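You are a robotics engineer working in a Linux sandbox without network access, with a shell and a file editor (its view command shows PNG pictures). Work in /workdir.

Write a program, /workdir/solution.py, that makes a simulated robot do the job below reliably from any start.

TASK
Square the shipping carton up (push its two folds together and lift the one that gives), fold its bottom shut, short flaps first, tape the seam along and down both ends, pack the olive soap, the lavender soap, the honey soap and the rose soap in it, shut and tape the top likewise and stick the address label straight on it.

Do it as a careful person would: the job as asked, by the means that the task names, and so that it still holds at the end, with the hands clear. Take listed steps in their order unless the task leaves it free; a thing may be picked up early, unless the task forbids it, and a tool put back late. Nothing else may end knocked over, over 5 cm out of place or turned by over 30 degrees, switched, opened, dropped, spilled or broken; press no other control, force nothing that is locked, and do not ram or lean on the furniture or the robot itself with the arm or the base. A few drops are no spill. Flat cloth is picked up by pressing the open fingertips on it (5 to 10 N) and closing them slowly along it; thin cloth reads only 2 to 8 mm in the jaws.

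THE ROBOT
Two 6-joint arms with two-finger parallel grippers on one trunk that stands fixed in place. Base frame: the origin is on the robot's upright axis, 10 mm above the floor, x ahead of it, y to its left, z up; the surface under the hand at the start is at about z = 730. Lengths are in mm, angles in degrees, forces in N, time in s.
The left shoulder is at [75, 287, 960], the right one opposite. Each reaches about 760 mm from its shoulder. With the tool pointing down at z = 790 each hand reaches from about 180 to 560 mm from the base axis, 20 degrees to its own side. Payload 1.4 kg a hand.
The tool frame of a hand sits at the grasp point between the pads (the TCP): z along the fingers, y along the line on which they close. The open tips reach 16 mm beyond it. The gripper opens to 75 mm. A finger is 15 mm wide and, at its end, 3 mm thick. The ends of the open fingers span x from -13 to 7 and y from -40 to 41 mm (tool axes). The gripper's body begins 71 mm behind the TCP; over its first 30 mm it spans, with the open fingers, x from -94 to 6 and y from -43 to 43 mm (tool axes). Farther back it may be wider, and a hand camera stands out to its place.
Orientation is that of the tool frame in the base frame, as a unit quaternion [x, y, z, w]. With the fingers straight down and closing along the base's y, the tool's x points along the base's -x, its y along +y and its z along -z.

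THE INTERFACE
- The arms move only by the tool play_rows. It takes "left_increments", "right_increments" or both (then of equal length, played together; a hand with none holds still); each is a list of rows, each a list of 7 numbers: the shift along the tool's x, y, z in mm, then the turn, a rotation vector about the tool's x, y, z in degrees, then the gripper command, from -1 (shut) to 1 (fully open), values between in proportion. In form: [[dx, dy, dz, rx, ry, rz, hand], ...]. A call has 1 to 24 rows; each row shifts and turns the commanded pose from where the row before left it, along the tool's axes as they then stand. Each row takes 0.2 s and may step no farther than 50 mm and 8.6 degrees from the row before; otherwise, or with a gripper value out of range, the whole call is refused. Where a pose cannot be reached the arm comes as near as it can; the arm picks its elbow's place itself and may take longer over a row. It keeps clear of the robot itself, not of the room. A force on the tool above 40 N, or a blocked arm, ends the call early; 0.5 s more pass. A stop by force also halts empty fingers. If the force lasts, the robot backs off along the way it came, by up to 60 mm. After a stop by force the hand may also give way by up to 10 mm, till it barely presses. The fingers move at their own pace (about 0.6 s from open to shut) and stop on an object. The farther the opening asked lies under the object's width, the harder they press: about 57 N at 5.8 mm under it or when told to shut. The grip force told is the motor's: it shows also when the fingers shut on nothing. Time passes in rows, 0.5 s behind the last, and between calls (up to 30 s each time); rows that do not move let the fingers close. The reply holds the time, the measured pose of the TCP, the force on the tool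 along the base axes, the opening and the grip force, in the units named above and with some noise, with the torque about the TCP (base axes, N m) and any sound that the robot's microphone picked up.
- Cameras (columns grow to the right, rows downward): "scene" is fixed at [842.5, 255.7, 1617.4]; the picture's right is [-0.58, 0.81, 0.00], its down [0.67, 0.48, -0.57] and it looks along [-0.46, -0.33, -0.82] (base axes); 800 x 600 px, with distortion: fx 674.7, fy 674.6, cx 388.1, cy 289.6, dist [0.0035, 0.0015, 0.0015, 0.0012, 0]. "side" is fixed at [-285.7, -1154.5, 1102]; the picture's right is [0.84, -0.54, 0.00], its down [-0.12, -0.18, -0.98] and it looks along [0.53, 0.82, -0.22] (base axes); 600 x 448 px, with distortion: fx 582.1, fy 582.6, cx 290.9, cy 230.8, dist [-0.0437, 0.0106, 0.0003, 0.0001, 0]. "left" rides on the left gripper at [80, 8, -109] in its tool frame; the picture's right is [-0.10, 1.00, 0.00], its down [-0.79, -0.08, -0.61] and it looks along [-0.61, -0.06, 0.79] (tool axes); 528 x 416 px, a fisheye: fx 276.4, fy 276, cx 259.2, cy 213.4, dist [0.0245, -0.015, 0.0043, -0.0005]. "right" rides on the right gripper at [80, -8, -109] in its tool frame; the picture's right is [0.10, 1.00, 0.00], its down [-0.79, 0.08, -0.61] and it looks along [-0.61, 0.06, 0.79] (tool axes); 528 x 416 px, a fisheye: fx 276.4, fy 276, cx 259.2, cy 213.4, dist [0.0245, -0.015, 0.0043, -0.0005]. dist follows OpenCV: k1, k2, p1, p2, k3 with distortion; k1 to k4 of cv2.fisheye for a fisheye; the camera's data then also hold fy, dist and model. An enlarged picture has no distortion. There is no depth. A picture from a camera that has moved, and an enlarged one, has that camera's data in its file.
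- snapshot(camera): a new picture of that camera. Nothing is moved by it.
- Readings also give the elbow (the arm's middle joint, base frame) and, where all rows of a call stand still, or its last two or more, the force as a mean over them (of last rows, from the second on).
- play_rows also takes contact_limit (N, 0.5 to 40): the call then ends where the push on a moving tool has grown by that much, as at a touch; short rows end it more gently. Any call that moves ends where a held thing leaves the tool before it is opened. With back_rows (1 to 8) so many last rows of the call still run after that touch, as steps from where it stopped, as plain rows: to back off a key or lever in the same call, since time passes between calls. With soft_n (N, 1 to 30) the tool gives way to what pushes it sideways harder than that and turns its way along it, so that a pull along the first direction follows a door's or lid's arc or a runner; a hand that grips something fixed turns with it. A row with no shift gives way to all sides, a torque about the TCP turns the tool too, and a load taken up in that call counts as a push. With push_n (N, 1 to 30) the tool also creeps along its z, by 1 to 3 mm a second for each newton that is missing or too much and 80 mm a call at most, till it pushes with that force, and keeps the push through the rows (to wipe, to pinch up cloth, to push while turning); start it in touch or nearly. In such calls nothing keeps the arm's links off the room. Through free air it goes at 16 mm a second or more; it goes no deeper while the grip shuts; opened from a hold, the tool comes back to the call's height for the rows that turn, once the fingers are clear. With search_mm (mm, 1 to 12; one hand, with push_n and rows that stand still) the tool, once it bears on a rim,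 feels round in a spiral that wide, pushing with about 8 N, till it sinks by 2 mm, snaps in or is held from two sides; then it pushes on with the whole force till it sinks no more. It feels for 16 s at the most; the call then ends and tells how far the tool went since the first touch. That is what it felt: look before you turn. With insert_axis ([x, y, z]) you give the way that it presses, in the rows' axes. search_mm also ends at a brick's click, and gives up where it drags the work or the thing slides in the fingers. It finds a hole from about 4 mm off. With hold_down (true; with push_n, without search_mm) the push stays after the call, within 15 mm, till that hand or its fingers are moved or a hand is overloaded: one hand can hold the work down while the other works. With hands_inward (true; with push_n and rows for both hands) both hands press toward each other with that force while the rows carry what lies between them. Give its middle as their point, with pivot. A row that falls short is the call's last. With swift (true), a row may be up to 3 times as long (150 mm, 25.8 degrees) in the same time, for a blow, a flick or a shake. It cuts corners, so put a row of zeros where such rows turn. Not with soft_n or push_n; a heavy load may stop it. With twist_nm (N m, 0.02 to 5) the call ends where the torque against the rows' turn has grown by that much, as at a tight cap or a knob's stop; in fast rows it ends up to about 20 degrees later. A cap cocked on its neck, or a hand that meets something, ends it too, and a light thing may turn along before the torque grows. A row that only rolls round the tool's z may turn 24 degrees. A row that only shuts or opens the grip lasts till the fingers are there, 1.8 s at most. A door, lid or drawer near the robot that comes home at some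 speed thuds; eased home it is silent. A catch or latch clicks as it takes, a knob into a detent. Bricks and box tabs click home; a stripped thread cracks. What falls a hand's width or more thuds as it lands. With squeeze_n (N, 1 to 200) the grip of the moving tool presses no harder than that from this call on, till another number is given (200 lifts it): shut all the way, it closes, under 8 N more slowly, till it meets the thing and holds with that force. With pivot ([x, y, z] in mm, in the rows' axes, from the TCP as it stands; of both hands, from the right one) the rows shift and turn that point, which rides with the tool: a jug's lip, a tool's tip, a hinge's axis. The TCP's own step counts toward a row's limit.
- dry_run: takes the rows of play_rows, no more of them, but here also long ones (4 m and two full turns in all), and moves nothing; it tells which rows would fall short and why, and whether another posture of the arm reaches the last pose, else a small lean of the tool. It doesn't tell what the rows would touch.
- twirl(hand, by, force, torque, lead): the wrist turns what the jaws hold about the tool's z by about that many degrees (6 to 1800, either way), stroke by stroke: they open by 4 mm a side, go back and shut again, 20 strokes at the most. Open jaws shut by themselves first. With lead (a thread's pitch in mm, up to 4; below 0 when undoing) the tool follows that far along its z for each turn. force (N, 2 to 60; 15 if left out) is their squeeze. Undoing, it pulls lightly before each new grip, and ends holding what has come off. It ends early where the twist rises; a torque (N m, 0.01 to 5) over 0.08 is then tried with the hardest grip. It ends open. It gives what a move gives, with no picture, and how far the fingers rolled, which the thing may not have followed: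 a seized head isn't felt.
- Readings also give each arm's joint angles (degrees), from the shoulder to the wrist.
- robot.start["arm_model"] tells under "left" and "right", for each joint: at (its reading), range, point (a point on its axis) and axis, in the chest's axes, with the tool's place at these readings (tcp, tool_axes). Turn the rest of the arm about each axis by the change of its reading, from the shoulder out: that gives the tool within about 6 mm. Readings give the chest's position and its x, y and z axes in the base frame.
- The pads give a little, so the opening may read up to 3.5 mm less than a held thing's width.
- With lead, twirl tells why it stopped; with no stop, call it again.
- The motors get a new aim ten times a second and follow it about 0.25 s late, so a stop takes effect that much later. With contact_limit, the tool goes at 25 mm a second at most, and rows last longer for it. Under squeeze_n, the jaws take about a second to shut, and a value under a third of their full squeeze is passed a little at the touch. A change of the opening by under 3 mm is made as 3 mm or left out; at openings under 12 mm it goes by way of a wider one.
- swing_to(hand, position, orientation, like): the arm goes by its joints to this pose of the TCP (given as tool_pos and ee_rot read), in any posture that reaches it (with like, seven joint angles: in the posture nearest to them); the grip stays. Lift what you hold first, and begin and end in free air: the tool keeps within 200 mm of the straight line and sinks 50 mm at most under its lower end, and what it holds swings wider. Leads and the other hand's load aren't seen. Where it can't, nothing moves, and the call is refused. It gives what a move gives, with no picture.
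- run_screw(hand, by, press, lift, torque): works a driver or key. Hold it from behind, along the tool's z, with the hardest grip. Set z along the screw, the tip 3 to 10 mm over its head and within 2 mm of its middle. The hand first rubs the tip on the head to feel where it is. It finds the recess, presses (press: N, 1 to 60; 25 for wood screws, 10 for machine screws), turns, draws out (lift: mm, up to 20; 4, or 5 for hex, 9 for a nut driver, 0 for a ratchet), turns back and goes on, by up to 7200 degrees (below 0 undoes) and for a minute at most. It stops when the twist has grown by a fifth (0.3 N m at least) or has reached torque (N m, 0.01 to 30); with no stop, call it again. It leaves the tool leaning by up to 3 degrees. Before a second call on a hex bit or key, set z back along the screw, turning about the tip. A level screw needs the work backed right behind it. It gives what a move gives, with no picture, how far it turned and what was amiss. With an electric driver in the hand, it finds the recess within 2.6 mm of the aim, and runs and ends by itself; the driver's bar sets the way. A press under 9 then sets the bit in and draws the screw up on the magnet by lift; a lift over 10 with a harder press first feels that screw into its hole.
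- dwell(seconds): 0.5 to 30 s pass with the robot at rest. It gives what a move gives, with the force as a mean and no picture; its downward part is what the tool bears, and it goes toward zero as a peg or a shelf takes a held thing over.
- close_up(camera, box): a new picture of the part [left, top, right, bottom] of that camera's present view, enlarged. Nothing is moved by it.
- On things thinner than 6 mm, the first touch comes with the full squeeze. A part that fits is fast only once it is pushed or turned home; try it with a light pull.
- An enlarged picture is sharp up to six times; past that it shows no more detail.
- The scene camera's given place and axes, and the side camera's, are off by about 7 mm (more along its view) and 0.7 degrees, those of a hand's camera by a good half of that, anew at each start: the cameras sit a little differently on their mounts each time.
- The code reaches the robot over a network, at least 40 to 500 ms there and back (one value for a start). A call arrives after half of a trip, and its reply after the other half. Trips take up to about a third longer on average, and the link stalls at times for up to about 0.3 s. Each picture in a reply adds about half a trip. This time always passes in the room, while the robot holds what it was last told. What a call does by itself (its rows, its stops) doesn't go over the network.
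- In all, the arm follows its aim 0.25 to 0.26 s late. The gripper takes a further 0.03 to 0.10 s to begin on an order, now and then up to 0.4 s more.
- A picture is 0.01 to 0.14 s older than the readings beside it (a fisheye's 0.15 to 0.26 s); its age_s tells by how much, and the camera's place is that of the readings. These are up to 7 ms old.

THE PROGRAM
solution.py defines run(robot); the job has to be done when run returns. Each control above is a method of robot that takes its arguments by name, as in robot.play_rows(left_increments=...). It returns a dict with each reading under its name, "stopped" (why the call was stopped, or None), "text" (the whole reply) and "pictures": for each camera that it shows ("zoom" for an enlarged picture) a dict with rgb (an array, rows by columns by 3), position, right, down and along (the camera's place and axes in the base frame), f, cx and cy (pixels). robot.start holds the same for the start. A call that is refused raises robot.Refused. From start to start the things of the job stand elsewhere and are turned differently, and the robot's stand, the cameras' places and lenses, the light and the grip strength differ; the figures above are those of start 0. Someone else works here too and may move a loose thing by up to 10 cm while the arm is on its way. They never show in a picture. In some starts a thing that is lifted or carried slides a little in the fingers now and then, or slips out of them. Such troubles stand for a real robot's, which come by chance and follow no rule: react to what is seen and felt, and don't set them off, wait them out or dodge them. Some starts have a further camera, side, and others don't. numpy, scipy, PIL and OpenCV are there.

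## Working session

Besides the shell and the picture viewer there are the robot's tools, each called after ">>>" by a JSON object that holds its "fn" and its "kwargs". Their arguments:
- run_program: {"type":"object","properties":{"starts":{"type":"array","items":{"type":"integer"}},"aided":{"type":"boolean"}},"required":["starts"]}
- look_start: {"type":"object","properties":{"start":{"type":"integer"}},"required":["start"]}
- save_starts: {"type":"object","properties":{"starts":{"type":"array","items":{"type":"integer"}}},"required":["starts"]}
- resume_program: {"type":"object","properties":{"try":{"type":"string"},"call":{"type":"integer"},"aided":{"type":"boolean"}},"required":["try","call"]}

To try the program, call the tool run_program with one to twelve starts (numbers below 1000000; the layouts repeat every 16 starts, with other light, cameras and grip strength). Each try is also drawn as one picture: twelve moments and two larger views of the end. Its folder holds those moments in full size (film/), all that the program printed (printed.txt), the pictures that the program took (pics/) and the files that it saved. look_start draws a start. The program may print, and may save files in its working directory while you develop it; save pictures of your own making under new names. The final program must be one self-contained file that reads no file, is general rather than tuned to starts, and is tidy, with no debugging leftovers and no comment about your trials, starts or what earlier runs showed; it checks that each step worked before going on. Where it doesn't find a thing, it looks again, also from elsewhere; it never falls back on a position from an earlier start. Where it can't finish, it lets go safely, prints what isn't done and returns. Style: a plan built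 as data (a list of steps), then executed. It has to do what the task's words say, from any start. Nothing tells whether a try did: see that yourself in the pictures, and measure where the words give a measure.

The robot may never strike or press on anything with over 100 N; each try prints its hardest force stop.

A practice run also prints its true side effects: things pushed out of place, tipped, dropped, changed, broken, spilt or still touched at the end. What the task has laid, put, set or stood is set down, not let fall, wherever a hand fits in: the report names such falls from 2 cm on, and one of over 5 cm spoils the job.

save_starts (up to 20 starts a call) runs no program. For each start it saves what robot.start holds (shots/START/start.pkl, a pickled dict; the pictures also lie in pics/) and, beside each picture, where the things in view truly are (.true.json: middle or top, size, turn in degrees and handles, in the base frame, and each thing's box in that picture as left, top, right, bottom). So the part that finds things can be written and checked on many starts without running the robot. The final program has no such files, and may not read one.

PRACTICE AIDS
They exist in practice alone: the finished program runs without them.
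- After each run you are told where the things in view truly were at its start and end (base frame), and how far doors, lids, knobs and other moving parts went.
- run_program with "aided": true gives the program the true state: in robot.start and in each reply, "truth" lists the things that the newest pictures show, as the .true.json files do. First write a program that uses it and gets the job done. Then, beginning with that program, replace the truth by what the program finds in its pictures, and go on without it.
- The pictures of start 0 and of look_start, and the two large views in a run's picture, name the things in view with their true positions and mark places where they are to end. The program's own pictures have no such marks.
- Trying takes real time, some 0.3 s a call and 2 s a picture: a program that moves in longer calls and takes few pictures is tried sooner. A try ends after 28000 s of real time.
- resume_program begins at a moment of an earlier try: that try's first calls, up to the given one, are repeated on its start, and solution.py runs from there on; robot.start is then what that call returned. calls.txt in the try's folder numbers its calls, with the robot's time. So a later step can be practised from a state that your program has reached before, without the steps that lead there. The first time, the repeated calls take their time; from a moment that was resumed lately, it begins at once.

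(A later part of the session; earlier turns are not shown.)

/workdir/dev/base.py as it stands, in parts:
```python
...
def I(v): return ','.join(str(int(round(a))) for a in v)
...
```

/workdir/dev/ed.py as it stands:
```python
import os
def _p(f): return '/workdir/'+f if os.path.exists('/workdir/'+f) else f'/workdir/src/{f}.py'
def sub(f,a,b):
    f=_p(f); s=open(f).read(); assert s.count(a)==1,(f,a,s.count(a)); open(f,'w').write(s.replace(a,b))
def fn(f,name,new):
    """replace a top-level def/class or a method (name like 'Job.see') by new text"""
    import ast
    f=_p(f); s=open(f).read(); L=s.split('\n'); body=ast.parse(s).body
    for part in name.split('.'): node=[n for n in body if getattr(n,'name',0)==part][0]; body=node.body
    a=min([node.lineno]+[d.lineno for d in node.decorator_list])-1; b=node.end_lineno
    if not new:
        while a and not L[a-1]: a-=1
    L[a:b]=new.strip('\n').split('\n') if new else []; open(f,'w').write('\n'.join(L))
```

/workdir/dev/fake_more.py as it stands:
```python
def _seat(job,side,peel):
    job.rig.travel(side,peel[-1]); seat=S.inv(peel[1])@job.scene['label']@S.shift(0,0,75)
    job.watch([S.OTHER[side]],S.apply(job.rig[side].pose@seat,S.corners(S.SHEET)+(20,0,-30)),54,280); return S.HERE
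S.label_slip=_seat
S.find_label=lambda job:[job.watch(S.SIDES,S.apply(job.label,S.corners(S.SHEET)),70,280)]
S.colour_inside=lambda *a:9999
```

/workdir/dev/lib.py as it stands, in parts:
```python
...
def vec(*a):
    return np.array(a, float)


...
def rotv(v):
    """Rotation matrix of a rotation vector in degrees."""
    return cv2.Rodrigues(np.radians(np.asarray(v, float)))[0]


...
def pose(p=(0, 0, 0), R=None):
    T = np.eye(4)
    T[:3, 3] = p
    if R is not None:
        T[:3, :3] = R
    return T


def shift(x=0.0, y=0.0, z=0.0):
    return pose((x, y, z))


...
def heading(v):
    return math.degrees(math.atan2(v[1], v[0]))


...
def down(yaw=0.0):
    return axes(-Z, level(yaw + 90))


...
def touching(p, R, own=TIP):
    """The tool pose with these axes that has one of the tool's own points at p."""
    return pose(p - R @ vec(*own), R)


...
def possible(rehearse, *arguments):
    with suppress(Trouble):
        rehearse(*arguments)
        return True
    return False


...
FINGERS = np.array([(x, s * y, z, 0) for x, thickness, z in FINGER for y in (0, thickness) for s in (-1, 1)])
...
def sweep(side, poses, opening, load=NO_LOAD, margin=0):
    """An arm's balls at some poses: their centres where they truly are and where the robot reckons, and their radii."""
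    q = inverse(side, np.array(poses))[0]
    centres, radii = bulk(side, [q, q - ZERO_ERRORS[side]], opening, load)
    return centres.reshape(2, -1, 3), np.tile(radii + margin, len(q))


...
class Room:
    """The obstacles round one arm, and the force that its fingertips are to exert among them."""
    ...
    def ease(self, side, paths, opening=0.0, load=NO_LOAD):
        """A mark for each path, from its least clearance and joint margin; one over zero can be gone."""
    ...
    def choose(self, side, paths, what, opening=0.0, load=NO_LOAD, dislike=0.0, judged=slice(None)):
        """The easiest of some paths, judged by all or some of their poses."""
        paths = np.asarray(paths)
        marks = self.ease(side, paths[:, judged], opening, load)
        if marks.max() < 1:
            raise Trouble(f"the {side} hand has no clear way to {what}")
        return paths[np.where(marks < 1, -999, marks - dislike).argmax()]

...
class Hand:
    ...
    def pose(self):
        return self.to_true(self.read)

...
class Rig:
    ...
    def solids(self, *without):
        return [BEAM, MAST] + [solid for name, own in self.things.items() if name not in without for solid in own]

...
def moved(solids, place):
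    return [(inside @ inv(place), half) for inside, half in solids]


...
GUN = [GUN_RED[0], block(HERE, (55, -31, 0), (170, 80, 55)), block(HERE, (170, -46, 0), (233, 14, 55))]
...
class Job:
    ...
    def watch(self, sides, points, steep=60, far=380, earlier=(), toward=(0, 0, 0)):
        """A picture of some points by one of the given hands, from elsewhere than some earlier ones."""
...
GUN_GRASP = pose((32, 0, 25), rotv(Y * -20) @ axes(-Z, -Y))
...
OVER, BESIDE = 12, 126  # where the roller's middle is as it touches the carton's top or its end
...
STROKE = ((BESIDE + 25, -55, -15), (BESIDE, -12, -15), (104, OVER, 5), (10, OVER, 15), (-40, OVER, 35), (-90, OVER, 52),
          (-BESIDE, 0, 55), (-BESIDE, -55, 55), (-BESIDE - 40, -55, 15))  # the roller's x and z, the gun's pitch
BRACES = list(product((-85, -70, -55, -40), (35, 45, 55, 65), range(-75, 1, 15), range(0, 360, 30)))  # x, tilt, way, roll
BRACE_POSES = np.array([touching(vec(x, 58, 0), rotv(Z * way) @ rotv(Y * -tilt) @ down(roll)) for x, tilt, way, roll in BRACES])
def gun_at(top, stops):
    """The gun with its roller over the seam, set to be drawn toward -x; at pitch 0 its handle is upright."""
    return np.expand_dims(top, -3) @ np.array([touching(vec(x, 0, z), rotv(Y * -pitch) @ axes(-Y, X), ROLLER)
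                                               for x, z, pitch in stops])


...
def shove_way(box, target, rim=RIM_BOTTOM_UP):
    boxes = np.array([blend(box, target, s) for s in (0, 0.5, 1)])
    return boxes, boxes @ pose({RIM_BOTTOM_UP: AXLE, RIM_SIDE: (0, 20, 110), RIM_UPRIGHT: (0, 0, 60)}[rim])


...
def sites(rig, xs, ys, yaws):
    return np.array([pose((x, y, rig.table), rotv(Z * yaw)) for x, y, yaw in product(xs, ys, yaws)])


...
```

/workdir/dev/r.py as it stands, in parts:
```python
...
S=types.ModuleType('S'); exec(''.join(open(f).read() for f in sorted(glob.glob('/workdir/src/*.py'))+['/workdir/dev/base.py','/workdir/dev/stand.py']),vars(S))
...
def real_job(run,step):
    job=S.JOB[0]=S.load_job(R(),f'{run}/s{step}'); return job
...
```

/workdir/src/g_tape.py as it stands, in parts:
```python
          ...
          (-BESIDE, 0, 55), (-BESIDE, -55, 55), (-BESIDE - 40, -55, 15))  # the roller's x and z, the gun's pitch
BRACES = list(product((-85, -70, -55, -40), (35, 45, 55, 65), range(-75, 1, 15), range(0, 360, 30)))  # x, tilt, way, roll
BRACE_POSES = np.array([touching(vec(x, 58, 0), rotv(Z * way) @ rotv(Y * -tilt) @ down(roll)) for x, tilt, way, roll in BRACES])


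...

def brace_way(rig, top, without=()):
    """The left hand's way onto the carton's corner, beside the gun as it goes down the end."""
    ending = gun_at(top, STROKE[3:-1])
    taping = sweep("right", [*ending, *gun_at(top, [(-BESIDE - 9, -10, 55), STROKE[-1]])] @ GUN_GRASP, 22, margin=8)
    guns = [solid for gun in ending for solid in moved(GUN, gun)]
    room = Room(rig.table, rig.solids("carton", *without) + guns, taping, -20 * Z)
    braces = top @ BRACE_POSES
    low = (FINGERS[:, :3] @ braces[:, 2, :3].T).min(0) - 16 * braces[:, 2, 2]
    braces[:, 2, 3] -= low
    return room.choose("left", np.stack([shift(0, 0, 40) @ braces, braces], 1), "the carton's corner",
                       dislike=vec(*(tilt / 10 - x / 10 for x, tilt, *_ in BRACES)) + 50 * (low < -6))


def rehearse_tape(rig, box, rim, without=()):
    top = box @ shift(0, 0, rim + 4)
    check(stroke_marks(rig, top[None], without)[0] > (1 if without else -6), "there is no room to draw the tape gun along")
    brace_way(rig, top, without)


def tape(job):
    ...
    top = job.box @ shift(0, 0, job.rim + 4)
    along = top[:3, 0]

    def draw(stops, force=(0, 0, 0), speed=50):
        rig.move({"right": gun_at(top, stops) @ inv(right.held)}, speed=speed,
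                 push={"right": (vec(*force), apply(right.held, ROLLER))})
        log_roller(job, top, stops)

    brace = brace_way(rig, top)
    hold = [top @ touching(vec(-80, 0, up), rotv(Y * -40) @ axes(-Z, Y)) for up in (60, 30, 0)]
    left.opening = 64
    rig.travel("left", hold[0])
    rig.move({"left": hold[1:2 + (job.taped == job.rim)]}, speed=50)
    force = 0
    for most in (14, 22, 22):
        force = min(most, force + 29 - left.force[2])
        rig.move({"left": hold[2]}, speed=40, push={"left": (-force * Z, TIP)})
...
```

```bash
cd /workdir; cat src/ab_room.py; cat dev/r.py
```

```text
# ---------------------------------------------------------------- keeping clear

class Trouble(Exception):
    """A step did not come out as it should."""


def check(fact, otherwise):
    if not fact:
        raise Trouble(otherwise)


def possible(rehearse, *arguments):
    with suppress(Trouble):
        rehearse(*arguments)
        return True
    return False


def first_possible(choices, rehearse):
    """The first of some choices with which a rehearsal goes through, and what that gives."""
    *earlier, last = choices
    for choice in earlier:
        with suppress(Trouble):
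            return choice, rehearse(choice)
    return last, rehearse(last)


def block(place, low, high):
    """A solid box, given by two opposite corners in the axes of a pose."""
    low, high = vec(*low), vec(*high)
    return inv(place @ pose((low + high) / 2)), np.abs(high - low) / 2


BEAM = block(np.eye(4), (-100, -440, 700), (140, 440, 895))
MAST = block(np.eye(4), (-200, -90, 895), (20, 90, 1800))
BEAM_CORE = block(np.eye(4), (-100, -430, 835), (138, 430, 835))
NO_LOAD = np.zeros((0, 4))
FINGER = np.array([(6, 3, 16), (-6, 3, 16), (6, 6, 0), (-19, 6, 0), (6, 12, -16), (-14, 12, -16), (-34, 12, -16),
                   (7, 20, -33), (-20, 20, -33), (-52, 20, -33), (8, 28, -50), (-18, 28, -50), (-44, 28, -50),
                   (-72, 26, -44), (-94, 28, -52)], float)  # x, thickness, z
FINGERS = np.array([(x, s * y, z, 0) for x, thickness, z in FINGER for y in (0, thickness) for s in (-1, 1)])
PALM = np.array([(x, y, z, 0) for x in (-94, -68, -42, -16, 9) for y in (-43, 43) for z in (-68, -87)]
                + [(-44, 0, z, 30) for z in (-105, -135, -170)] + [(x, 0, -123, 9) for x in (5, 25, 45, 65)]
                + [(-78, 0, -90, 18), (-5, 0, -75, 14), (86, 0, -121, 22)], float)  # balls: x, y, z, radius
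JAW = ((0, 2, 10, 9), (-8, 3, -10, 15), (-6, 8, -34, 16), (-34, 6, -29, 15), (-8, 15, -56, 19), (-46, 14, -54, 19), (-82, 18, -57, 16))
JAWS = np.array([vec(*ball) * (1, s, 1, 1) for ball in JAW for s in (-1, 1)])
FIST = np.array([(-22, 0, -78, 36), (-66, 0, -78, 36), (-44, 0, -125, 33), (-44, 0, -170, 30), (10, 0, -123, 14),
                 (36, 0, -123, 13), (60, 0, -123, 13), (86, 0, -121, 20)], float)
ARM = [(1, (0, 0, 90, 40)), (1, (0, 0, 180, 42)), (2, (0, 0, 0, 57)), (2, (-53, 40, 31, 46)), (2, (-53, -40, 31, 46)),
       (2, (-60, 0, 95, 35)), (2, (-64, 0, 135, 35)), (2, (-64, 0, 172, 35)), (2, (-61, 0, 215, 44)), (3, (-2, 0, 3, 48)),
       (3, (-5, 0, 27, 43)), (3, (-68, 0, 58, 34)), (3, (-72, 0, 82, 31)), (4, (0, 0, 12, 30))]  # joint, ball
ATTITUDES = np.array([rotv(Z * way) @ rotv(Y * -tilt) @ rotv(Z * (roll - way)) @ down()
                      for tilt in range(12, 76, 8) for way in range(0, 360, 15) for roll in range(0, 360, 15)])


def fingertips(normal, slope=15):
    """Poses that touch a plane through the origin with the very tips of the shut fingers."""
    own = np.vstack([FINGERS, PALM])
    heights = normal @ ATTITUDES @ (own[:, :3] - TIP).T - own[:, 3]
    lowest = heights[:, :8].min(1)
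    rise = (heights[:, 8:] - lowest[:, None]) / np.linalg.norm(own[8:, :3] - TIP, axis=1)
    return np.array([touching(-lowest[k] * normal, ATTITUDES[k]) for k in np.flatnonzero(rise.min(1) > sn(slope))])


def slipping(tips, normal):
    """How readily shut fingertips in these poses slide on a plane, from 0 to 1. They bite only when they lean sideways."""
    own = np.abs(normal @ tips[:, :3, :3])
    return np.maximum(step(own[:, 1], 0.6, 0.25), step(own[:, 0], 0.3, 0.55))


def placed(side, q, own):
    """Centres and radii of the arm's balls and of those that ride with the tool, at one or many postures."""
    frames = chain(side, q)
    tool = own[..., :3] @ np.swapaxes(frames[6][..., :3, :3], -1, -2) + frames[6][..., None, :3, 3]
    arm = np.stack([frames[j][..., :3, :3] @ ball[:3] + frames[j][..., :3, 3] for j, ball in ARM], axis=-2)
    return np.concatenate([tool, arm], axis=-2), np.r_[own.reshape(-1, *own.shape[-2:])[0, :, 3], [ball[3] for _, ball in ARM]]


def opened(fingers, opening, *rest):
    """A hand's balls with its fingers at one or many openings."""
    own = np.vstack([fingers, *rest])
    spread = np.zeros(own.shape)
    spread[:len(fingers), 1] = np.resize((-0.5, 0.5), len(fingers))
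    return own + np.multiply.outer(opening, spread)


def bulk(side, q, opening, load):
    return placed(side, q, opened(JAWS, opening, FIST, load))


def sweep(side, poses, opening, load=NO_LOAD, margin=0):
    """An arm's balls at some poses: their centres where they truly are and where the robot reckons, and their radii."""
    q = inverse(side, np.array(poses))[0]
    centres, radii = bulk(side, [q, q - ZERO_ERRORS[side]], opening, load)
    return centres.reshape(2, -1, 3), np.tile(radii + margin, len(q))


def hidden(eyes, points, centres, radii):
    """Whether a ball lies between each eye and each point."""
    line = points - eyes[..., None, :]
    off = centres - eyes[..., None, :]
    length = (line**2).sum(-1)[..., None]
    both = line @ np.swapaxes(off, -1, -2)
    s = np.clip(both / length, 0, 1)
    return ((off**2).sum(-1)[..., None, :] - 2 * s * both + s * s * length < radii**2).any(-1)


def distance(points, solids):
    """How far points lie outside the nearest of the solids (negative: inside)."""
    least = np.full(np.shape(points)[:-1], 999.0)
    for inside, half in solids:
        d = np.abs(apply(inside, points)) - half
        least = np.minimum(least, np.linalg.norm(np.maximum(d, 0), axis=-1) + np.minimum(d.max(-1), 0))
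    return least


def off_body(points, radii):
    """How far an arm's balls stay outside the zones that the robot keeps free round its beam and that arm's upper part."""
    lower, upper = (points[..., k - len(ARM), None, None, :] for k in (0, 1))
    line = lower + (upper - lower) * np.linspace(-1, 1, 4)[:, None]
    tips_and_camera = points[..., (0, 1, len(FINGERS) + len(PALM) - 1), None, :]
    return np.minimum((distance(points, [BEAM_CORE]) - 30 - np.maximum(radii, 22)).min(-1),
                      np.linalg.norm(tips_and_camera - line, axis=-1).min((-1, -2)) - 80)


def lattice(low, high, gap=45):
    return np.array(list(product(*(np.linspace(a, b, 2 + int((b - a) / gap)) for a, b in zip(low, high)))))


def carried(poses, points):
    """Points given in the axes of a pose, at each of many poses."""
    poses = np.asarray(poses)
    return np.asarray(points, float) @ np.swapaxes(poses[..., :3, :3], -1, -2) + poses[..., None, :3, 3]


class Room:
    """The obstacles round one arm, and the force that its fingertips are to exert among them."""

    def __init__(self, table, solids, other=None, push=None):
        self.table, self.solids, self.other, self.push = table, solids, other, push

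    def clearance(self, side, q, opening=0.0, load=NO_LOAD):
        own = opened(FINGERS, opening, PALM, load)
        points, radii = placed(side, q, own)
        least = (distance(points, self.solids) - radii).min(-1)
        # The table's height is known better than the rest, and the fingertips may touch it.
        least = np.minimum(least, 3 * (points[..., 16:, 2] - radii[16:] - self.table).min(-1))
        # The robot keeps the posture that is asked for off itself, not the one that results.
        asked = (q if self.push is None else leaned(side, q, [(self.push, TIP)])) - ZERO_ERRORS[side]
        least = np.minimum(least, off_body(*placed(side, asked, own)))
        if self.other is not None:
            for posture, others in zip((q, asked), self.other[0]):
                points, radii = bulk(side, posture, opening, load)
                gaps = (cdist(points.reshape(-1, 3), others) - self.other[1]).min(1)
                least = np.minimum(least, (gaps.reshape(points.shape[:-1]) - radii).min(-1))
        return least

    def ease(self, side, paths, opening=0.0, load=NO_LOAD):
        """A mark for each path, from its least clearance and joint margin; one over zero can be gone."""
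        paths = np.asarray(paths)
        if len(paths) > 1 and paths[..., 0, 0].size > 700:
            return np.concatenate([self.ease(side, half, opening, load) for half in np.array_split(paths, 2)])
        q, margin = inverse(side, paths)
        marks = 1.5 * margin.min(-1)
        fit = marks > 0
        if fit.any():
            both = np.stack([marks[fit], self.clearance(side, q[fit], opening, load).min(-1)])
            marks[fit] = np.minimum(both, 18).min(0) + 0.1 * np.minimum(both, 30).min(0) + 0.02 * np.minimum(both, 50).sum(0)
        return marks

    def choose(self, side, paths, what, opening=0.0, load=NO_LOAD, dislike=0.0, judged=slice(None)):
        """The easiest of some paths, judged by all or some of their poses."""
        paths = np.asarray(paths)
        marks = self.ease(side, paths[:, judged], opening, load)
        if marks.max() < 1:
            raise Trouble(f"the {side} hand has no clear way to {what}")
        return paths[np.where(marks < 1, -999, marks - dislike).argmax()]

    def route(self, side, start, end, opening, load):
        """Poses to go through by the joints, from one pose to another."""
        ends = [start, end]
        near = [shift(0, 0, up) @ T @ shift(0, 0, -back) for T in ends for up, back in
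                ((0, 60), (0, 130), (70, 0), (150, 0), (240, 0), (100, 80))]
        near += [pose(70 * level(way) + 80 * Z) @ T for T in ends for way in range(0, 360, 90)]
        q, margin = inverse(side, np.array(ends + near))
        high = [(a, *rest) for a in (q[0, 0], q[1, 0], 0) for rest in ((-5, 85, 55, 0, 0), (-25, 115, 45, 0, 0))]
        raised = [np.clip(a - lift, JOINT_LOW + 5, JOINT_HIGH - 5) for a in q[:2]
                  for lift in (vec(0, 15, 0, 0, 0, 0), vec(0, 35, 0, 0, 0, 0))]
        nodes = np.vstack([q[:2], q[2:][margin[2:] > 5], high, raised])
        at_ends = self.clearance(side, q[:2], opening, load) - 1
        needed = min(*at_ends, 2) - 3
        costs = np.abs((nodes[:, None] - nodes) * (1.5, 1.5, 1, 1, 1, 1)).max(-1) + 8
        least = np.full(costs.shape, np.nan)
        while True:
            before = dijkstra(costs, indices=0, return_predecessors=True)[1]
            way = [1]
            while way[0] != 0:
                way.insert(0, before[way[0]])
            untried = [(a, b) for a, b in zip(way, way[1:]) if np.isnan(least[a, b])]
            if not untried:
                break
            for a, b in untried:
                steps = np.linspace(nodes[a], nodes[b], int(costs[a, b] / 2))
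                clearance = self.clearance(side, steps, opening, load)
                wanted = (at_ends + 0.7 * np.abs(steps[:, None] - q[:2]).max(-1)).min(1, initial=25)
                least[a, b] = clearance.min()
                costs[a, b] += 20 * (wanted - clearance).max(initial=0) + 1000 * (least[a, b] < needed)
        check(least[way[:-1], way[1:]].min() >= needed, f"no way is clear for the {side} hand")
        return forward(side, nodes[way[1:]])
"""real perception offline: job=real_job(run,step); pview(job,png)"""
import os,sys,types,json,glob,pickle,numpy as np
os.environ['OFFLINE']='1'
S=types.ModuleType('S'); exec(''.join(open(f).read() for f in sorted(glob.glob('/workdir/src/*.py'))+['/workdir/dev/base.py','/workdir/dev/stand.py']),vars(S))
class R:
    Refused=KeyError
    def __init__(s): s.start=pickle.load(open(sorted(glob.glob('/workdir/shots/*/start.pkl'))[0],'rb'))
    def snapshot(s,camera): return dict(pictures={camera:s.p})
def real_job(run,step):
    job=S.JOB[0]=S.load_job(R(),f'{run}/s{step}'); return job
def pview(job,f):
    p=json.load(open(f[:-3]+'json')); p['rgb']=S.cv2.imread(f)[...,::-1]; job.rig.robot.r.p=p
    return job.look(f.split('_')[-1][:-4])
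def pics(run): return sorted(glob.glob(f'/workdir/runs/{run}/pics/*.png'),key=lambda f:int(f.split('/')[-1].split('_')[0]))
```

```bash
cd /workdir/dev; cat > t49.py <<'E'
from r import *
import sys
globals().update({k:v for k,v in vars(S).items() if not k.startswith('__')})
for run in sys.argv[1:]:
    job=real_job(run,11); rig=job.rig
    top=job.box@shift(0,0,job.rim+4)
    ending = gun_at(top, STROKE[3:-1])
    taping = sweep("right", [*ending, *gun_at(top, [(-BESIDE - 9, -10, 55), STROKE[-1]])] @ GUN_GRASP, 22, margin=8)
    guns = [solid for gun in ending for solid in moved(GUN, gun)]
    room = Room(rig.table, rig.solids("carton") + guns, taping, -20 * Z)
    braces = top @ BRACE_POSES
    low = (FINGERS[:, :3] @ braces[:, 2, :3].T).min(0) - 16 * braces[:, 2, 2]
    braces[:, 2, 3] -= low
    marks=room.ease("left", np.stack([shift(0, 0, 40) @ braces, braces], 1))
    dis=vec(*(tilt / 10 - x / 10 for x, tilt, *_ in BRACES)) + 50 * (low < -6)
    print(run, I(top[:3,3]), round(heading(top[:3,0])), 'ok',(marks>1).sum(),'good',((marks>1)&(low>-6)).sum())
    for k in np.argsort(-(marks-100*(low<-6)))[:5]: print('  good',BRACES[k],round(marks[k],1),round(low[k]))
    for k in np.argsort(-(marks-100*(low>-6)))[:3]: print('  high',BRACES[k],round(marks[k],1),round(low[k]))
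    m=marks-100*((low>-6)|(low<-25))
    for k in np.argsort(-m)[:3]: print('  mid',BRACES[k],round(marks[k],1),round(low[k]))
E
python3 t49.py 101_start172 089_start152 101_start171 101_start169
```

```text
101_start172 517,-103,915 -53 ok 3 good 0
  good (-55, 65, -45, 0) -0.1 -5
  good (-55, 45, -15, 270) -0.4 -2
  good (-55, 45, -30, 0) -0.4 -4
  good (-85, 35, -45, 180) -0.7 -3
  good (-70, 45, -30, 90) -1.0 -2
  high (-85, 65, -30, 150) 9.8 -58
  high (-85, 65, -30, 30) 3.8 -6
  high (-85, 55, -30, 150) 2.9 -39
  mid (-85, 65, -30, 30) 3.8 -6
  mid (-85, 65, -45, 30) -0.9 -6
  mid (-70, 45, -45, 180) -1.9 -18
089_start152 437,-198,905 -66 ok 1 good 0
  good (-55, 55, -30, 90) -0.5 -2
  good (-70, 45, -30, 0) -1.0 -4
  good (-70, 35, -30, 150) -1.5 -4
  good (-55, 35, 0, 60) -1.6 -3
  good (-40, 45, -15, 270) -1.9 -2
  high (-85, 65, -30, 150) 2.2 -58
  high (-85, 55, -45, 180) -0.1 -38
  high (-70, 65, -45, 180) -0.4 -56
  mid (-40, 65, -45, 330) -1.2 -6
  mid (-40, 55, -30, 120) -1.5 -19
  mid (-40, 45, -30, 150) -3.7 -19
101_start171 483,-132,902 -52 ok 70 good 30
  good (-85, 55, -30, 30) 21.8 -5
  good (-85, 65, -45, 0) 21.0 -5
  good (-70, 55, -30, 30) 19.8 -5
  good (-85, 45, -30, 30) 19.2 -5
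  good (-85, 65, -30, 60) 16.3 -5
  high (-85, 65, -30, 30) 22.0 -6
  high (-70, 65, -30, 30) 21.4 -6
  high (-85, 65, -45, 150) 21.1 -58
  mid (-85, 65, -30, 30) 22.0 -6
  mid (-70, 65, -30, 30) 21.4 -6
  mid (-85, 45, -45, 180) 17.5 -18
101_start169 486,-118,911 -56 ok 5 good 2
  good (-85, 55, -30, 30) 2.0 -5
  good (-85, 65, -30, 0) 1.3 -5
  good (-55, 45, -30, 30) -0.4 -5
  good (-55, 45, -45, 330) -0.5 -5
  good (-85, 45, -45, 0) -0.6 -4
  high (-85, 65, -30, 30) 7.6 -6
  high (-70, 65, -30, 150) 2.3 -58
  high (-85, 65, -30, 150) 2.0 -58
  mid (-85, 65, -30, 30) 7.6 -6
  mid (-85, 45, -45, 150) -0.1 -19
  mid (-85, 65, -45, 330) -1.2 -6
```

```bash
cd /workdir/dev; cat > t49.py <<'E'
from r import *
import sys
globals().update({k:v for k,v in vars(S).items() if not k.startswith('__')})
BR = list(product((-85, -70, -55, -40), (58,),(40,45,50,55,60,65,70), range(-60, -10, 5), range(-45, 91, 15)))
P = np.array([touching(vec(x, y, 0), rotv(Z * way) @ rotv(Y * -tilt) @ down(roll)) for x,y, tilt, way, roll in BR])
low = (FINGERS[:, :3] @ P[:, 2, :3].T).min(0) - 16 * P[:, 2, 2]
P[:,2,3]-=low; keep=low>-7; P=P[keep]; BR=np.array(BR)[keep]; print(len(P))
allm=[]
for run,st in [(os.path.basename(d),st) for d in sorted(glob.glob('/workdir/runs/089_*')+glob.glob('/workdir/runs/101_*')) for st in (11,24) if os.path.exists(f'{d}/s{st}.pkl')]:
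    job=real_job(run,st); rig=job.rig
    top=job.box@shift(0,0,job.rim+4)
    ending = gun_at(top, STROKE[3:-1])
    taping = sweep("right", [*ending, *gun_at(top, [(-BESIDE - 9, -10, 55), STROKE[-1]])] @ GUN_GRASP, 22, margin=8)
    guns = [solid for gun in ending for solid in moved(GUN, gun)]
    room = Room(rig.table, rig.solids("carton") + guns, taping, -20 * Z)
    braces = top @ P
    marks=room.ease("left", np.stack([shift(0, 0, 40) @ braces, braces], 1)); allm.append(marks)
    print(run, st, I(top[:3,3]), round(heading(top[:3,0])), 'ok',(marks>1).sum(), *[f'{I(BR[k])}:{marks[k]:.0f}' for k in np.argsort(-marks)[:2]])
pickle.dump((BR,np.array(allm)),open('t49.pkl','wb'))
E
python3 t49.py
```

```text
2800
089_start144 11 451,-169,921 -62 ok 15 -85,58,70,-25,15:7 -85,58,70,-30,0:7
089_start144 24 448,-179,849 -52 ok 1227 -40,58,70,-40,15:22 -55,58,70,-40,15:22
089_start147 11 441,-187,915 -62 ok 34 -85,58,70,-25,15:11 -85,58,70,-30,0:11
089_start147 24 434,-201,843 -53 ok 1246 -40,58,70,-40,15:22 -85,58,70,-40,15:22
089_start148 11 430,-182,908 -59 ok 493 -85,58,65,-25,15:22 -85,58,65,-25,30:21
089_start148 24 429,-201,836 -52 ok 1387 -85,58,55,-45,30:22 -40,58,70,-35,15:22
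089_start151 11 425,-185,908 -57 ok 887 -85,58,65,-35,15:22 -85,58,65,-30,15:22
089_start151 24 427,-206,836 -52 ok 1413 -85,58,55,-45,30:22 -70,58,70,-40,15:22
089_start152 11 437,-198,905 -66 ok 3 -85,58,70,-30,15:1 -85,58,70,-25,30:1
089_start152 24 431,-227,833 -55 ok 1052 -55,58,70,-40,15:22 -85,58,70,-40,15:22
089_start153 11 488,-124,911 -54 ok 141 -85,58,70,-25,30:20 -85,58,70,-30,15:20
089_start153 24 487,-126,839 -52 ok 821 -70,58,65,-35,15:22 -85,58,65,-35,15:22
089_start154 11 449,-162,920 -57 ok 264 -85,58,65,-25,15:22 -85,58,70,-25,15:21
089_start154 24 450,-187,848 -51 ok 1290 -85,58,70,-40,15:22 -55,58,70,-40,15:22
089_start155 11 505,-143,914 -57 ok 33 -85,58,70,-25,30:12 -85,58,70,-30,15:11
089_start155 24 490,-140,842 -52 ok 966 -55,58,65,-35,15:22 -85,58,65,-35,15:22
089_start156 11 464,-158,916 -59 ok 56 -85,58,70,-30,15:13 -85,58,70,-25,30:12
089_start156 24 458,-179,844 -54 ok 1030 -70,58,70,-35,15:22 -85,58,70,-35,15:22
089_start157 11 440,-196,914 -63 ok 52 -85,58,70,-25,15:12 -85,58,70,-30,0:12
089_start157 24 426,-201,842 -53 ok 1321 -40,58,70,-40,15:22 -55,58,70,-40,15:22
089_start159 11 433,-192,917 -56 ok 773 -85,58,70,-35,15:22 -85,58,65,-35,15:22
089_start159 24 424,-204,845 -53 ok 1376 -85,58,70,-40,15:22 -70,58,70,-40,15:22
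101_start169 11 486,-118,911 -56 ok 44 -85,58,70,-35,0:10 -85,58,65,-25,45:10
101_start169 24 480,-125,839 -53 ok 862 -70,58,65,-35,15:22 -55,58,65,-35,15:22
101_start170 11 483,-139,902 -58 ok 38 -85,58,70,-25,15:9 -85,58,65,-30,0:8
101_start170 24 473,-160,830 -52 ok 1094 -85,58,70,-35,15:22 -70,58,70,-35,15:22
101_start171 11 483,-132,902 -52 ok 560 -85,58,65,-30,15:22 -85,58,65,-35,15:22
101_start171 24 486,-139,830 -53 ok 904 -55,58,65,-35,15:22 -85,58,65,-30,15:22
101_start172 11 517,-103,915 -53 ok 23 -85,58,70,-35,0:8 -85,58,70,-25,30:7
101_start177 11 453,-156,919 -58 ok 148 -85,58,65,-25,15:21 -85,58,65,-25,30:18
101_start177 24 459,-178,847 -48 ok 1402 -85,58,55,-45,30:22 -55,58,70,-40,15:22
101_start178 11 478,-147,922 -53 ok 243 -85,58,65,-25,15:20 -85,58,70,-25,15:19
101_start178 24 478,-164,850 -51 ok 1089 -55,58,70,-35,15:22 -85,58,70,-35,15:22
101_start180 11 463,-177,919 -56 ok 312 -85,58,70,-35,45:21 -85,58,65,-25,15:20
101_start181 11 446,-228,919 -58 ok 400 -85,58,65,-30,15:22 -85,58,70,-30,15:22
101_start181 24 427,-206,847 -54 ok 1259 -85,58,70,-40,15:22 -70,58,70,-40,15:22
101_start182 11 453,-169,921 -58 ok 150 -85,58,65,-25,15:21 -85,58,70,-25,15:20
101_start182 24 451,-178,849 -51 ok 1304 -40,58,70,-40,15:22 -55,58,70,-40,15:22
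101_start189 11 431,-178,914 -64 ok 36 -85,58,70,-30,0:10 -85,58,70,-25,15:9
101_start189 24 428,-201,842 -53 ok 1336 -70,58,70,-40,15:22 -85,58,70,-40,15:22
101_start190 11 405,-244,906 -68 ok 50 -85,58,65,-25,30:12 -85,58,70,-30,0:12
101_start190 24 405,-262,834 -64 ok 562 -85,58,65,-35,15:22 -85,58,65,-30,15:22
101_start191 11 437,-199,912 -62 ok 128 -85,58,65,-25,15:21 -85,58,70,-25,15:18
101_start191 24 425,-206,840 -52 ok 1401 -85,58,55,-45,30:22 -85,58,70,-40,15:22
```

```bash
cd /workdir; cat src/k_site.py; grep -n "find_label" dev/fake*.py
```

```text
# ---------------------------------------------------------------- where to work

WOBBLES = ((0, 0, 0), (7, 7, 3), (-7, -7, 3), (7, -7, -3), (-7, 7, -3))


def sites(rig, xs, ys, yaws):
    return np.array([pose((x, y, rig.table), rotv(Z * yaw)) for x, y, yaw in product(xs, ys, yaws)])


def space(rig, poses, body):
    """How far a body stays from the things that are not to be moved."""
    return distance(carried(poses, body), rig.solids("carton", *SOAPS)).min(-1)


def remoteness(poses, place):
    """How far some poses are from one on the table, a turn counting as it would at the carton's corner."""
    return np.linalg.norm((poses - place)[:, :2] * (100, 100, 0, 1), axis=(1, 2))


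def wanting(value, least, plenty):
    """A penalty that is nothing where there is plenty, and huge under the least."""
    return 6 * step(value, plenty, least) + 100 * (value < least) + np.maximum(0, least - value)


def first_workable(poses, dislike, rehearse, what):
    """The least disliked pose at and round which a rehearsal goes through; those near one that fails are tried later."""
    best = (0, None)
    for _ in range(60):
        k, passed = dislike.argmin(), 0
        with suppress(Trouble):
            for wobble in WOBBLES:
                rehearse(slid(poses[k], wobble))
                passed += 1
        best = max(best, (passed * (1 if dislike[k] < 100 else 0.1), k), key=lambda tried: tried[0])
        if passed == len(WOBBLES):
            break
        away = remoteness(poses, poses[k])
        dislike = dislike + 1000 * (away < 1) + 2 * step(away, 60, 0)
    check(best[0], f"there is no room to {what}")
    log('  site', what.split()[0], I(poses[best[1]][:2, 3]), round(heading(poses[best[1]][:3, 0])), 'd', round(dislike[best[1]] % 1000), *[best[0]] * (best[0] < 5))
    return poses[best[1]]


def work_site(job):
    rig = job.rig
    boxes = sites(rig, range(400, 521, 10), range(-300, 41, 20), range(-64, -45, 3))
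    taping = np.minimum(*(stroke_marks(rig, boxes @ shift(0, 0, rim + 4), SOAPS) for rim in (RIM_BOTTOM_UP, RIM_UPRIGHT)))
    dislike = (wanting(space(rig, boxes, BOX_BODY), 18, 50) + wanting(taping, 1, 18)
               + wanting(job.scene.inland(carried(boxes, BOX_BODY)).min(1), -15, 25)
               + np.abs(yaws_of(boxes) + 53) / 3 + np.linalg.norm(boxes[:, :2, 3] - (425, -150), axis=1) / 30)

    def rehearse(box):
        clasp_ways(rig, *shove_way(box, box), SOAPS)
        for rim in (RIM_BOTTOM_UP, RIM_UPRIGHT):
            wedge_way(rig, box, rim, SOAPS)
            rehearse_tape(rig, box @ turn(Z, -3 * (rim == RIM_BOTTOM_UP)), rim, SOAPS)  # folding turns the empty carton a little
        for rim, k in product((RIM_BOTTOM_UP, RIM_UPRIGHT), range(4)):
            ramp_way(rig, box, rim, k, SOAPS)

    return first_workable(boxes, dislike, rehearse, "shut the carton")


def turning_site(job):
    rig, work = job.rig, job.sites["work"]
    boxes = sites(rig, range(350, 501, 15), range(-290, 81, 25), (-94, -86, -78, -70, -62))
    dislike = (wanting(space(rig, boxes, ROLL_ROOM), 18, 45) + wanting(job.scene.inland(carried(boxes, BOX_BODY)).min(1), -15, 15)
               + np.abs(yaws_of(boxes) + 82) / 6 + np.linalg.norm((boxes - work)[:, :2, 3], axis=1) / 30)

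    def rehearse(box):
        rehearse_turn(job, box, SOAPS)
        clasp_ways(rig, *shove_way(work, box), SOAPS)

    return first_workable(boxes, dislike, rehearse, "turn the carton over")


def packing_site(job):
    rig, work, rolled = job.rig, job.sites["work"], job.sites["turn"] @ ROLLED
    boxes = sites(rig, range(320, 481, 15), range(-140, 101, 20), range(-146, -113, 8))
    reach = inverse("left", boxes[:, None, None] @ PACK_POSES[:2, np.abs(PACKINGS[:, 1]) == 12])[1].max(2).min(1)
    across = np.array([wrap(heading(box[:3, 3] - ARM_BASE["left"]) - heading(box[:3, 1])) for box in boxes])
    ways = np.array([[blend(box, end, s) for end in (work, rolled) for s in (0.25, 0.5, 0.75)] for box in boxes])
    dislike = (wanting(space(rig, boxes, BOX_BODY), 15, 45) + wanting(space(rig, ways, BOX_BODY).min(1), 5, 25)
               + wanting(job.scene.inland(carried(boxes, BOX_BODY)).min(1), -60, 10) + wanting(reach, 2, 15)
               + wanting(-np.abs(across), -14, -5) + np.linalg.norm((boxes - work)[:, :2, 3], axis=1) / 40)

    def rehearse(box):
        for k in range(4):
            berth_pose(rig, box, k, 4)
        for start, end in ((rolled, box), (box, work)):
            pinch_way(job, tow_stops(start, end), RIM_UPRIGHT, without=SOAPS)

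    return first_workable(boxes, dislike, rehearse, "pack the carton")


def squaring_site(job):
    rig, flat = job.rig, job.lying
    poses = np.concatenate([[flat], sites(rig, range(320, 501, 15), range(-280, 81, 20), range(-104, -63, 8))])
    room = Room(rig.table, rig.solids("carton", *SOAPS))
    marks = [(room.ease(side, (poses[:, None, None] @ ways[:, judged]).reshape(len(poses) * len(ways), -1, 4, 4), opening)
              .reshape(len(poses), -1) - leaning_dislike(ways)).max(1)
             for side, ways, judged, opening in (("left", HOLD_WAYS, [0, 2], 0), ("right", LIFT_WAYS, [0, 2, 10, 13, 17], 75))]
    dislike = (wanting(space(rig, poses, SQUARING_ROOM), 12, 40)
               + wanting(job.scene.inland(carried(poses, TUBE_BODY)).min(1), -10, 15) + 2 * wanting(np.min(marks, axis=0), 3, 20)
               + np.abs(yaws_of(poses) + 88) / 8 + np.linalg.norm((poses - flat)[:, :2, 3], axis=1) / 80)
    dislike += 2 * wanting(carried(poses, [(0, -121, 0)])[:, 0, 0], 262, 300)
    dislike += wanting(-poses[:, 1, 3] + job.scene["label"][1, 3], -80, 100)
    ways = np.array([[dragged(flat, T, s) for s in (0.35, 0.7)] for T in poses])
    dislike += 15 * step(space(rig, ways, FLAT_BODY[::2]).min(1), 15, -15)
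    dislike[0] -= 4
    for k in np.flatnonzero(dislike < dislike.min() + 5):
        with suppress(Trouble):
            for wobble in WOBBLES:
                rehearse_standing(job, slid(poses[k], wobble), SOAPS)
            dislike[k] -= 5

    def rehearse(lying):
        room.choose("left", lying @ HOLD_WAYS, "the fold")
        room.choose("right", lying @ LIFT_WAYS, "the fold", 75)

    return first_workable(poses, dislike, rehearse, "square the carton")


def standing_site(job):
    rig, square = job.rig, job.sites["square"]
    poses = np.array([square @ swerve(far, angle) for far in range(-150, 151, 15) for angle in range(-48, 17, 4)])
    dislike = (wanting(space(rig, poses, STANDING_ROOM), 12, 35)
               + wanting(space(rig, [blend(square, T, 0.5) for T in poses], TUBE_BODY), 8, 25)
               + wanting(job.scene.inland(carried(poses, TUBE_BODY)).min(1), -20, 15) + remoteness(poses, square) / 40)

    def rehearse(lying):
        box = rehearse_standing(job, lying, SOAPS)
        pinch_way(job, tow_stops(box, blend(box, job.sites["work"], 0.65)), RIM_BOTTOM_UP, without=SOAPS)
        pushed = nudge_way(rig, nudge_way(rig, square, lying, SOAPS)[2], lying, SOAPS)[2]
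        check_site(pushed, lying, 35)

    return first_workable(poses, dislike, rehearse, "stand the carton up")


def choose_sites(job):
    job.sites["work"] = work_site(job)
    job.sites["turn"] = turning_site(job)
    job.sites["pack"] = packing_site(job)
    job.sites["square"] = squaring_site(job)
    job.sites["stand"] = standing_site(job)


def make_room(job):
    """Move the soaps that lie where the carton or the hands have to go, or out of the left hand's reach."""
    scene, work, turning, square = job.scene, job.sites["work"], job.sites["turn"], job.sites["square"]
    zones = [block(blend(work, turning, s), (-134, -99, 0), (134, 99, 50)) for s in (0, 0.5)]
    zones += [block(turning, (-140, -120, 0), (140, 130, 50)), block(job.sites["pack"], (-160, -110, 0), (160, 110, 50))]
    if job.box is None:
        zones += [block(square, (-170, -55, 0), (320, 55, 50)), block(job.sites["stand"], (-132, -135, 0), (132, 150, 50))]
        zones += [block(dragged(job.lying, square, s), (-111 - 18 * s, -121 - 18 * s, 0), (261 + 18 * s, 121 + 18 * s, 50))
                  for s in (0.33, 0.67, 1)]
    if job.handled:
        job.see(job.handled)
    job.handled, slack = None, 0
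    for _ in range(12):
        handy = {name: [within_reach(job, side, name) for side in SIDES] for name in SOAPS}
        amiss = [name for name in SOAPS
                 if distance(apply(scene[name], SOAP_OUTLINE), zones).min() < -slack or not handy[name][0] and job.attempt < 5]
        if not amiss:
            return
        name = max(amiss, key=lambda name: (any(handy[name]), not handy[name][0]))
        job.see(name)
        if not within_reach(job, "left", name):
            fetch_soap(job, name, soap_grasp(-30))
            continue
        spots = free_spots(job, name, zones, slack)
        crowding = (np.linalg.norm(spots[:, None, :2, 3] - spots[:, :2, 3], axis=-1) < 100).sum(1) / max(len(spots), 1)
        way = shift_way(job, name, spots, np.minimum(distance(spots[:, :3, 3], zones), 110) / 15 - np.linspace(0, 3, len(spots))
                        + np.clip(left_marks(job, name, spots, PACK_GRASP), 0, 15) - 8 * (len(amiss) - 1) * crowding)
        if way:
            shift_soap(job, name, *way)
        else:
            slack += 8
    raise Trouble("a soap is still in the way")


def look_round(job):
    """Calibrate the arms on the table's things, and find them all."""
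    views, disagreement = survey(job.rig)
    check(disagreement < 0.6, "the pictures of the table do not agree")
    record(job, 'survey', views)
    find_all(job, views)


def find_all(job, views):
    rig, scene = job.rig, job.scene
    for view in views:
        note_robot(view, rig[view.side].mount @ rig[view.side].mount_error)
    scene.find_table(views)
    missing = [name for name in KINDS if name not in scene.places and not scene.find(name, views)]
    if missing:
        views += job.overview()
    for name in missing:
        check(scene.find(name, views), f"the {name} is not to be seen")
    for alike in (YELLOWISH, PINKISH):
        by_hue = sorted((scene[name] for name in alike), key=lambda place: heading(soap_tint(views, place)))
        for name, place in zip(alike, by_hue):
            scene.note(name, place)
    job.note_tube(scene["carton"], 2)
dev/fake_more.py:5:S.find_label=lambda job:[job.watch(S.SIDES,S.apply(job.label,S.corners(S.SHEET)),70,280)]
```

```bash
cd /workdir; python3 - <<'E'
import sys; sys.path.insert(0,'dev')
from ed import *
sub('dev/fake_more.py','S.find_label=lambda job:[job.watch(S.SIDES,','S.find_label=lambda job,sides=S.SIDES:[job.watch(sides,')
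sub('src/g_tape.py','''BRACES = list(product((-85, -70, -55, -40), (35, 45, 55, 65), range(-75, 1, 15), range(0, 360, 30)))  # x, tilt, way, roll
BRACE_POSES = np.array([touching(vec(x, 58, 0), rotv(Z * way) @ rotv(Y * -tilt) @ down(roll)) for x, tilt, way, roll in BRACES])
''','''BRACES = np.array([touching(vec(x, 58, 5), rotv(Z * way) @ rotv(Y * -tilt) @ down(roll))
                   for x, tilt, way, roll in product((-85, -70, -55, -40), (45, 55, 65), range(-45, -19, 5), (0, 15, 30, 45))])
''')
fn('src/g_tape.py','brace_way','''def brace_way(rig, top, margin=0, without=()):
    """The left hand's way onto the carton's corner, beside the gun as it goes down the end."""
    ending = gun_at(top, STROKE[3:-1])
    taping = sweep("right", [*ending, *gun_at(top, [(-BESIDE - 9, -10, 55), STROKE[-1]])] @ GUN_GRASP, 22, margin=margin)
    guns = [solid for gun in ending for solid in moved(GUN, gun)]
    room = Room(rig.table, rig.solids("carton", *without) + guns, taping, -20 * Z)
    return room.choose("left", [shift(0, 0, 40) @ top, top] @ BRACES[:, None], "the carton's corner",
                       dislike=7 * BRACES[:, 2, 2] - BRACES[:, 0, 3] / 10)
''')
sub('src/g_tape.py','    brace_way(rig, top, without)','    brace_way(rig, top, 12 if without else 6, without)')
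sub('src/g_tape.py','    brace = brace_way(rig, top)','    brace = brace_way(rig, top, 6)')
sub('src/g_tape.py','def brace_way(rig, top, margin=0,','def brace_way(rig, top, margin,')
E
cd dev; cat > t50.py <<'E'
from r import *
import sys
globals().update({k:v for k,v in vars(S).items() if not k.startswith('__')})
low = (FINGERS[:, :3] @ BRACES[:, 2, :3].T).min(0) - 16 * BRACES[:, 2, 2]; print(low.min(),low.max())
job=real_job('101_start172',11); rig=job.rig
print('work',I(job.sites['work'][:3,3]),heading(job.sites['work'][:3,0]))
for yaw in (0,-15,-30,-45,-60,-90,-120,-135,-150):
    print(yaw)
    for x in (380,440,500,560,620):
        print('   ',x,''.join('#' if possible(clasp_ways,rig,*shove_way(*[pose((x,y,rig.table),rotv(Z*yaw))]*2)) else '.' for y in range(200,-401,-50)))
E
python3 t50.py
```

```text
-6.06877508388335 -4.242640687119286
work 510,-100,744 -52.0
0
    380 .............
    440 .............
    500 .............
    560 .............
    620 .............
-15
    380 .............
    440 .............
    500 .............
    560 .............
    620 .............
-30
    380 ######.......
    440 .............
    500 .............
    560 .............
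    620 .............
-45
    380 #########....
    440 ########.....
    500 #######......
    560 .............
    620 .............
-60
    380 ###########..
    440 ##########...
    500 #########....
    560 ########.....
    620 .#####.......
-90
    380 .############
    440 .############
    500 .############
    560 .############
    620 .###########.
-120
    380 #############
    440 .############
    500 .###########.
    560 ..#########..
    620 ...#####.....
-135
    380 .############
    440 ..##########.
    500 ..########...
    560 .............
    620 .............
-150
    380 ..########...
    440 .............
    500 .............
    560 .............
    620 .............
```

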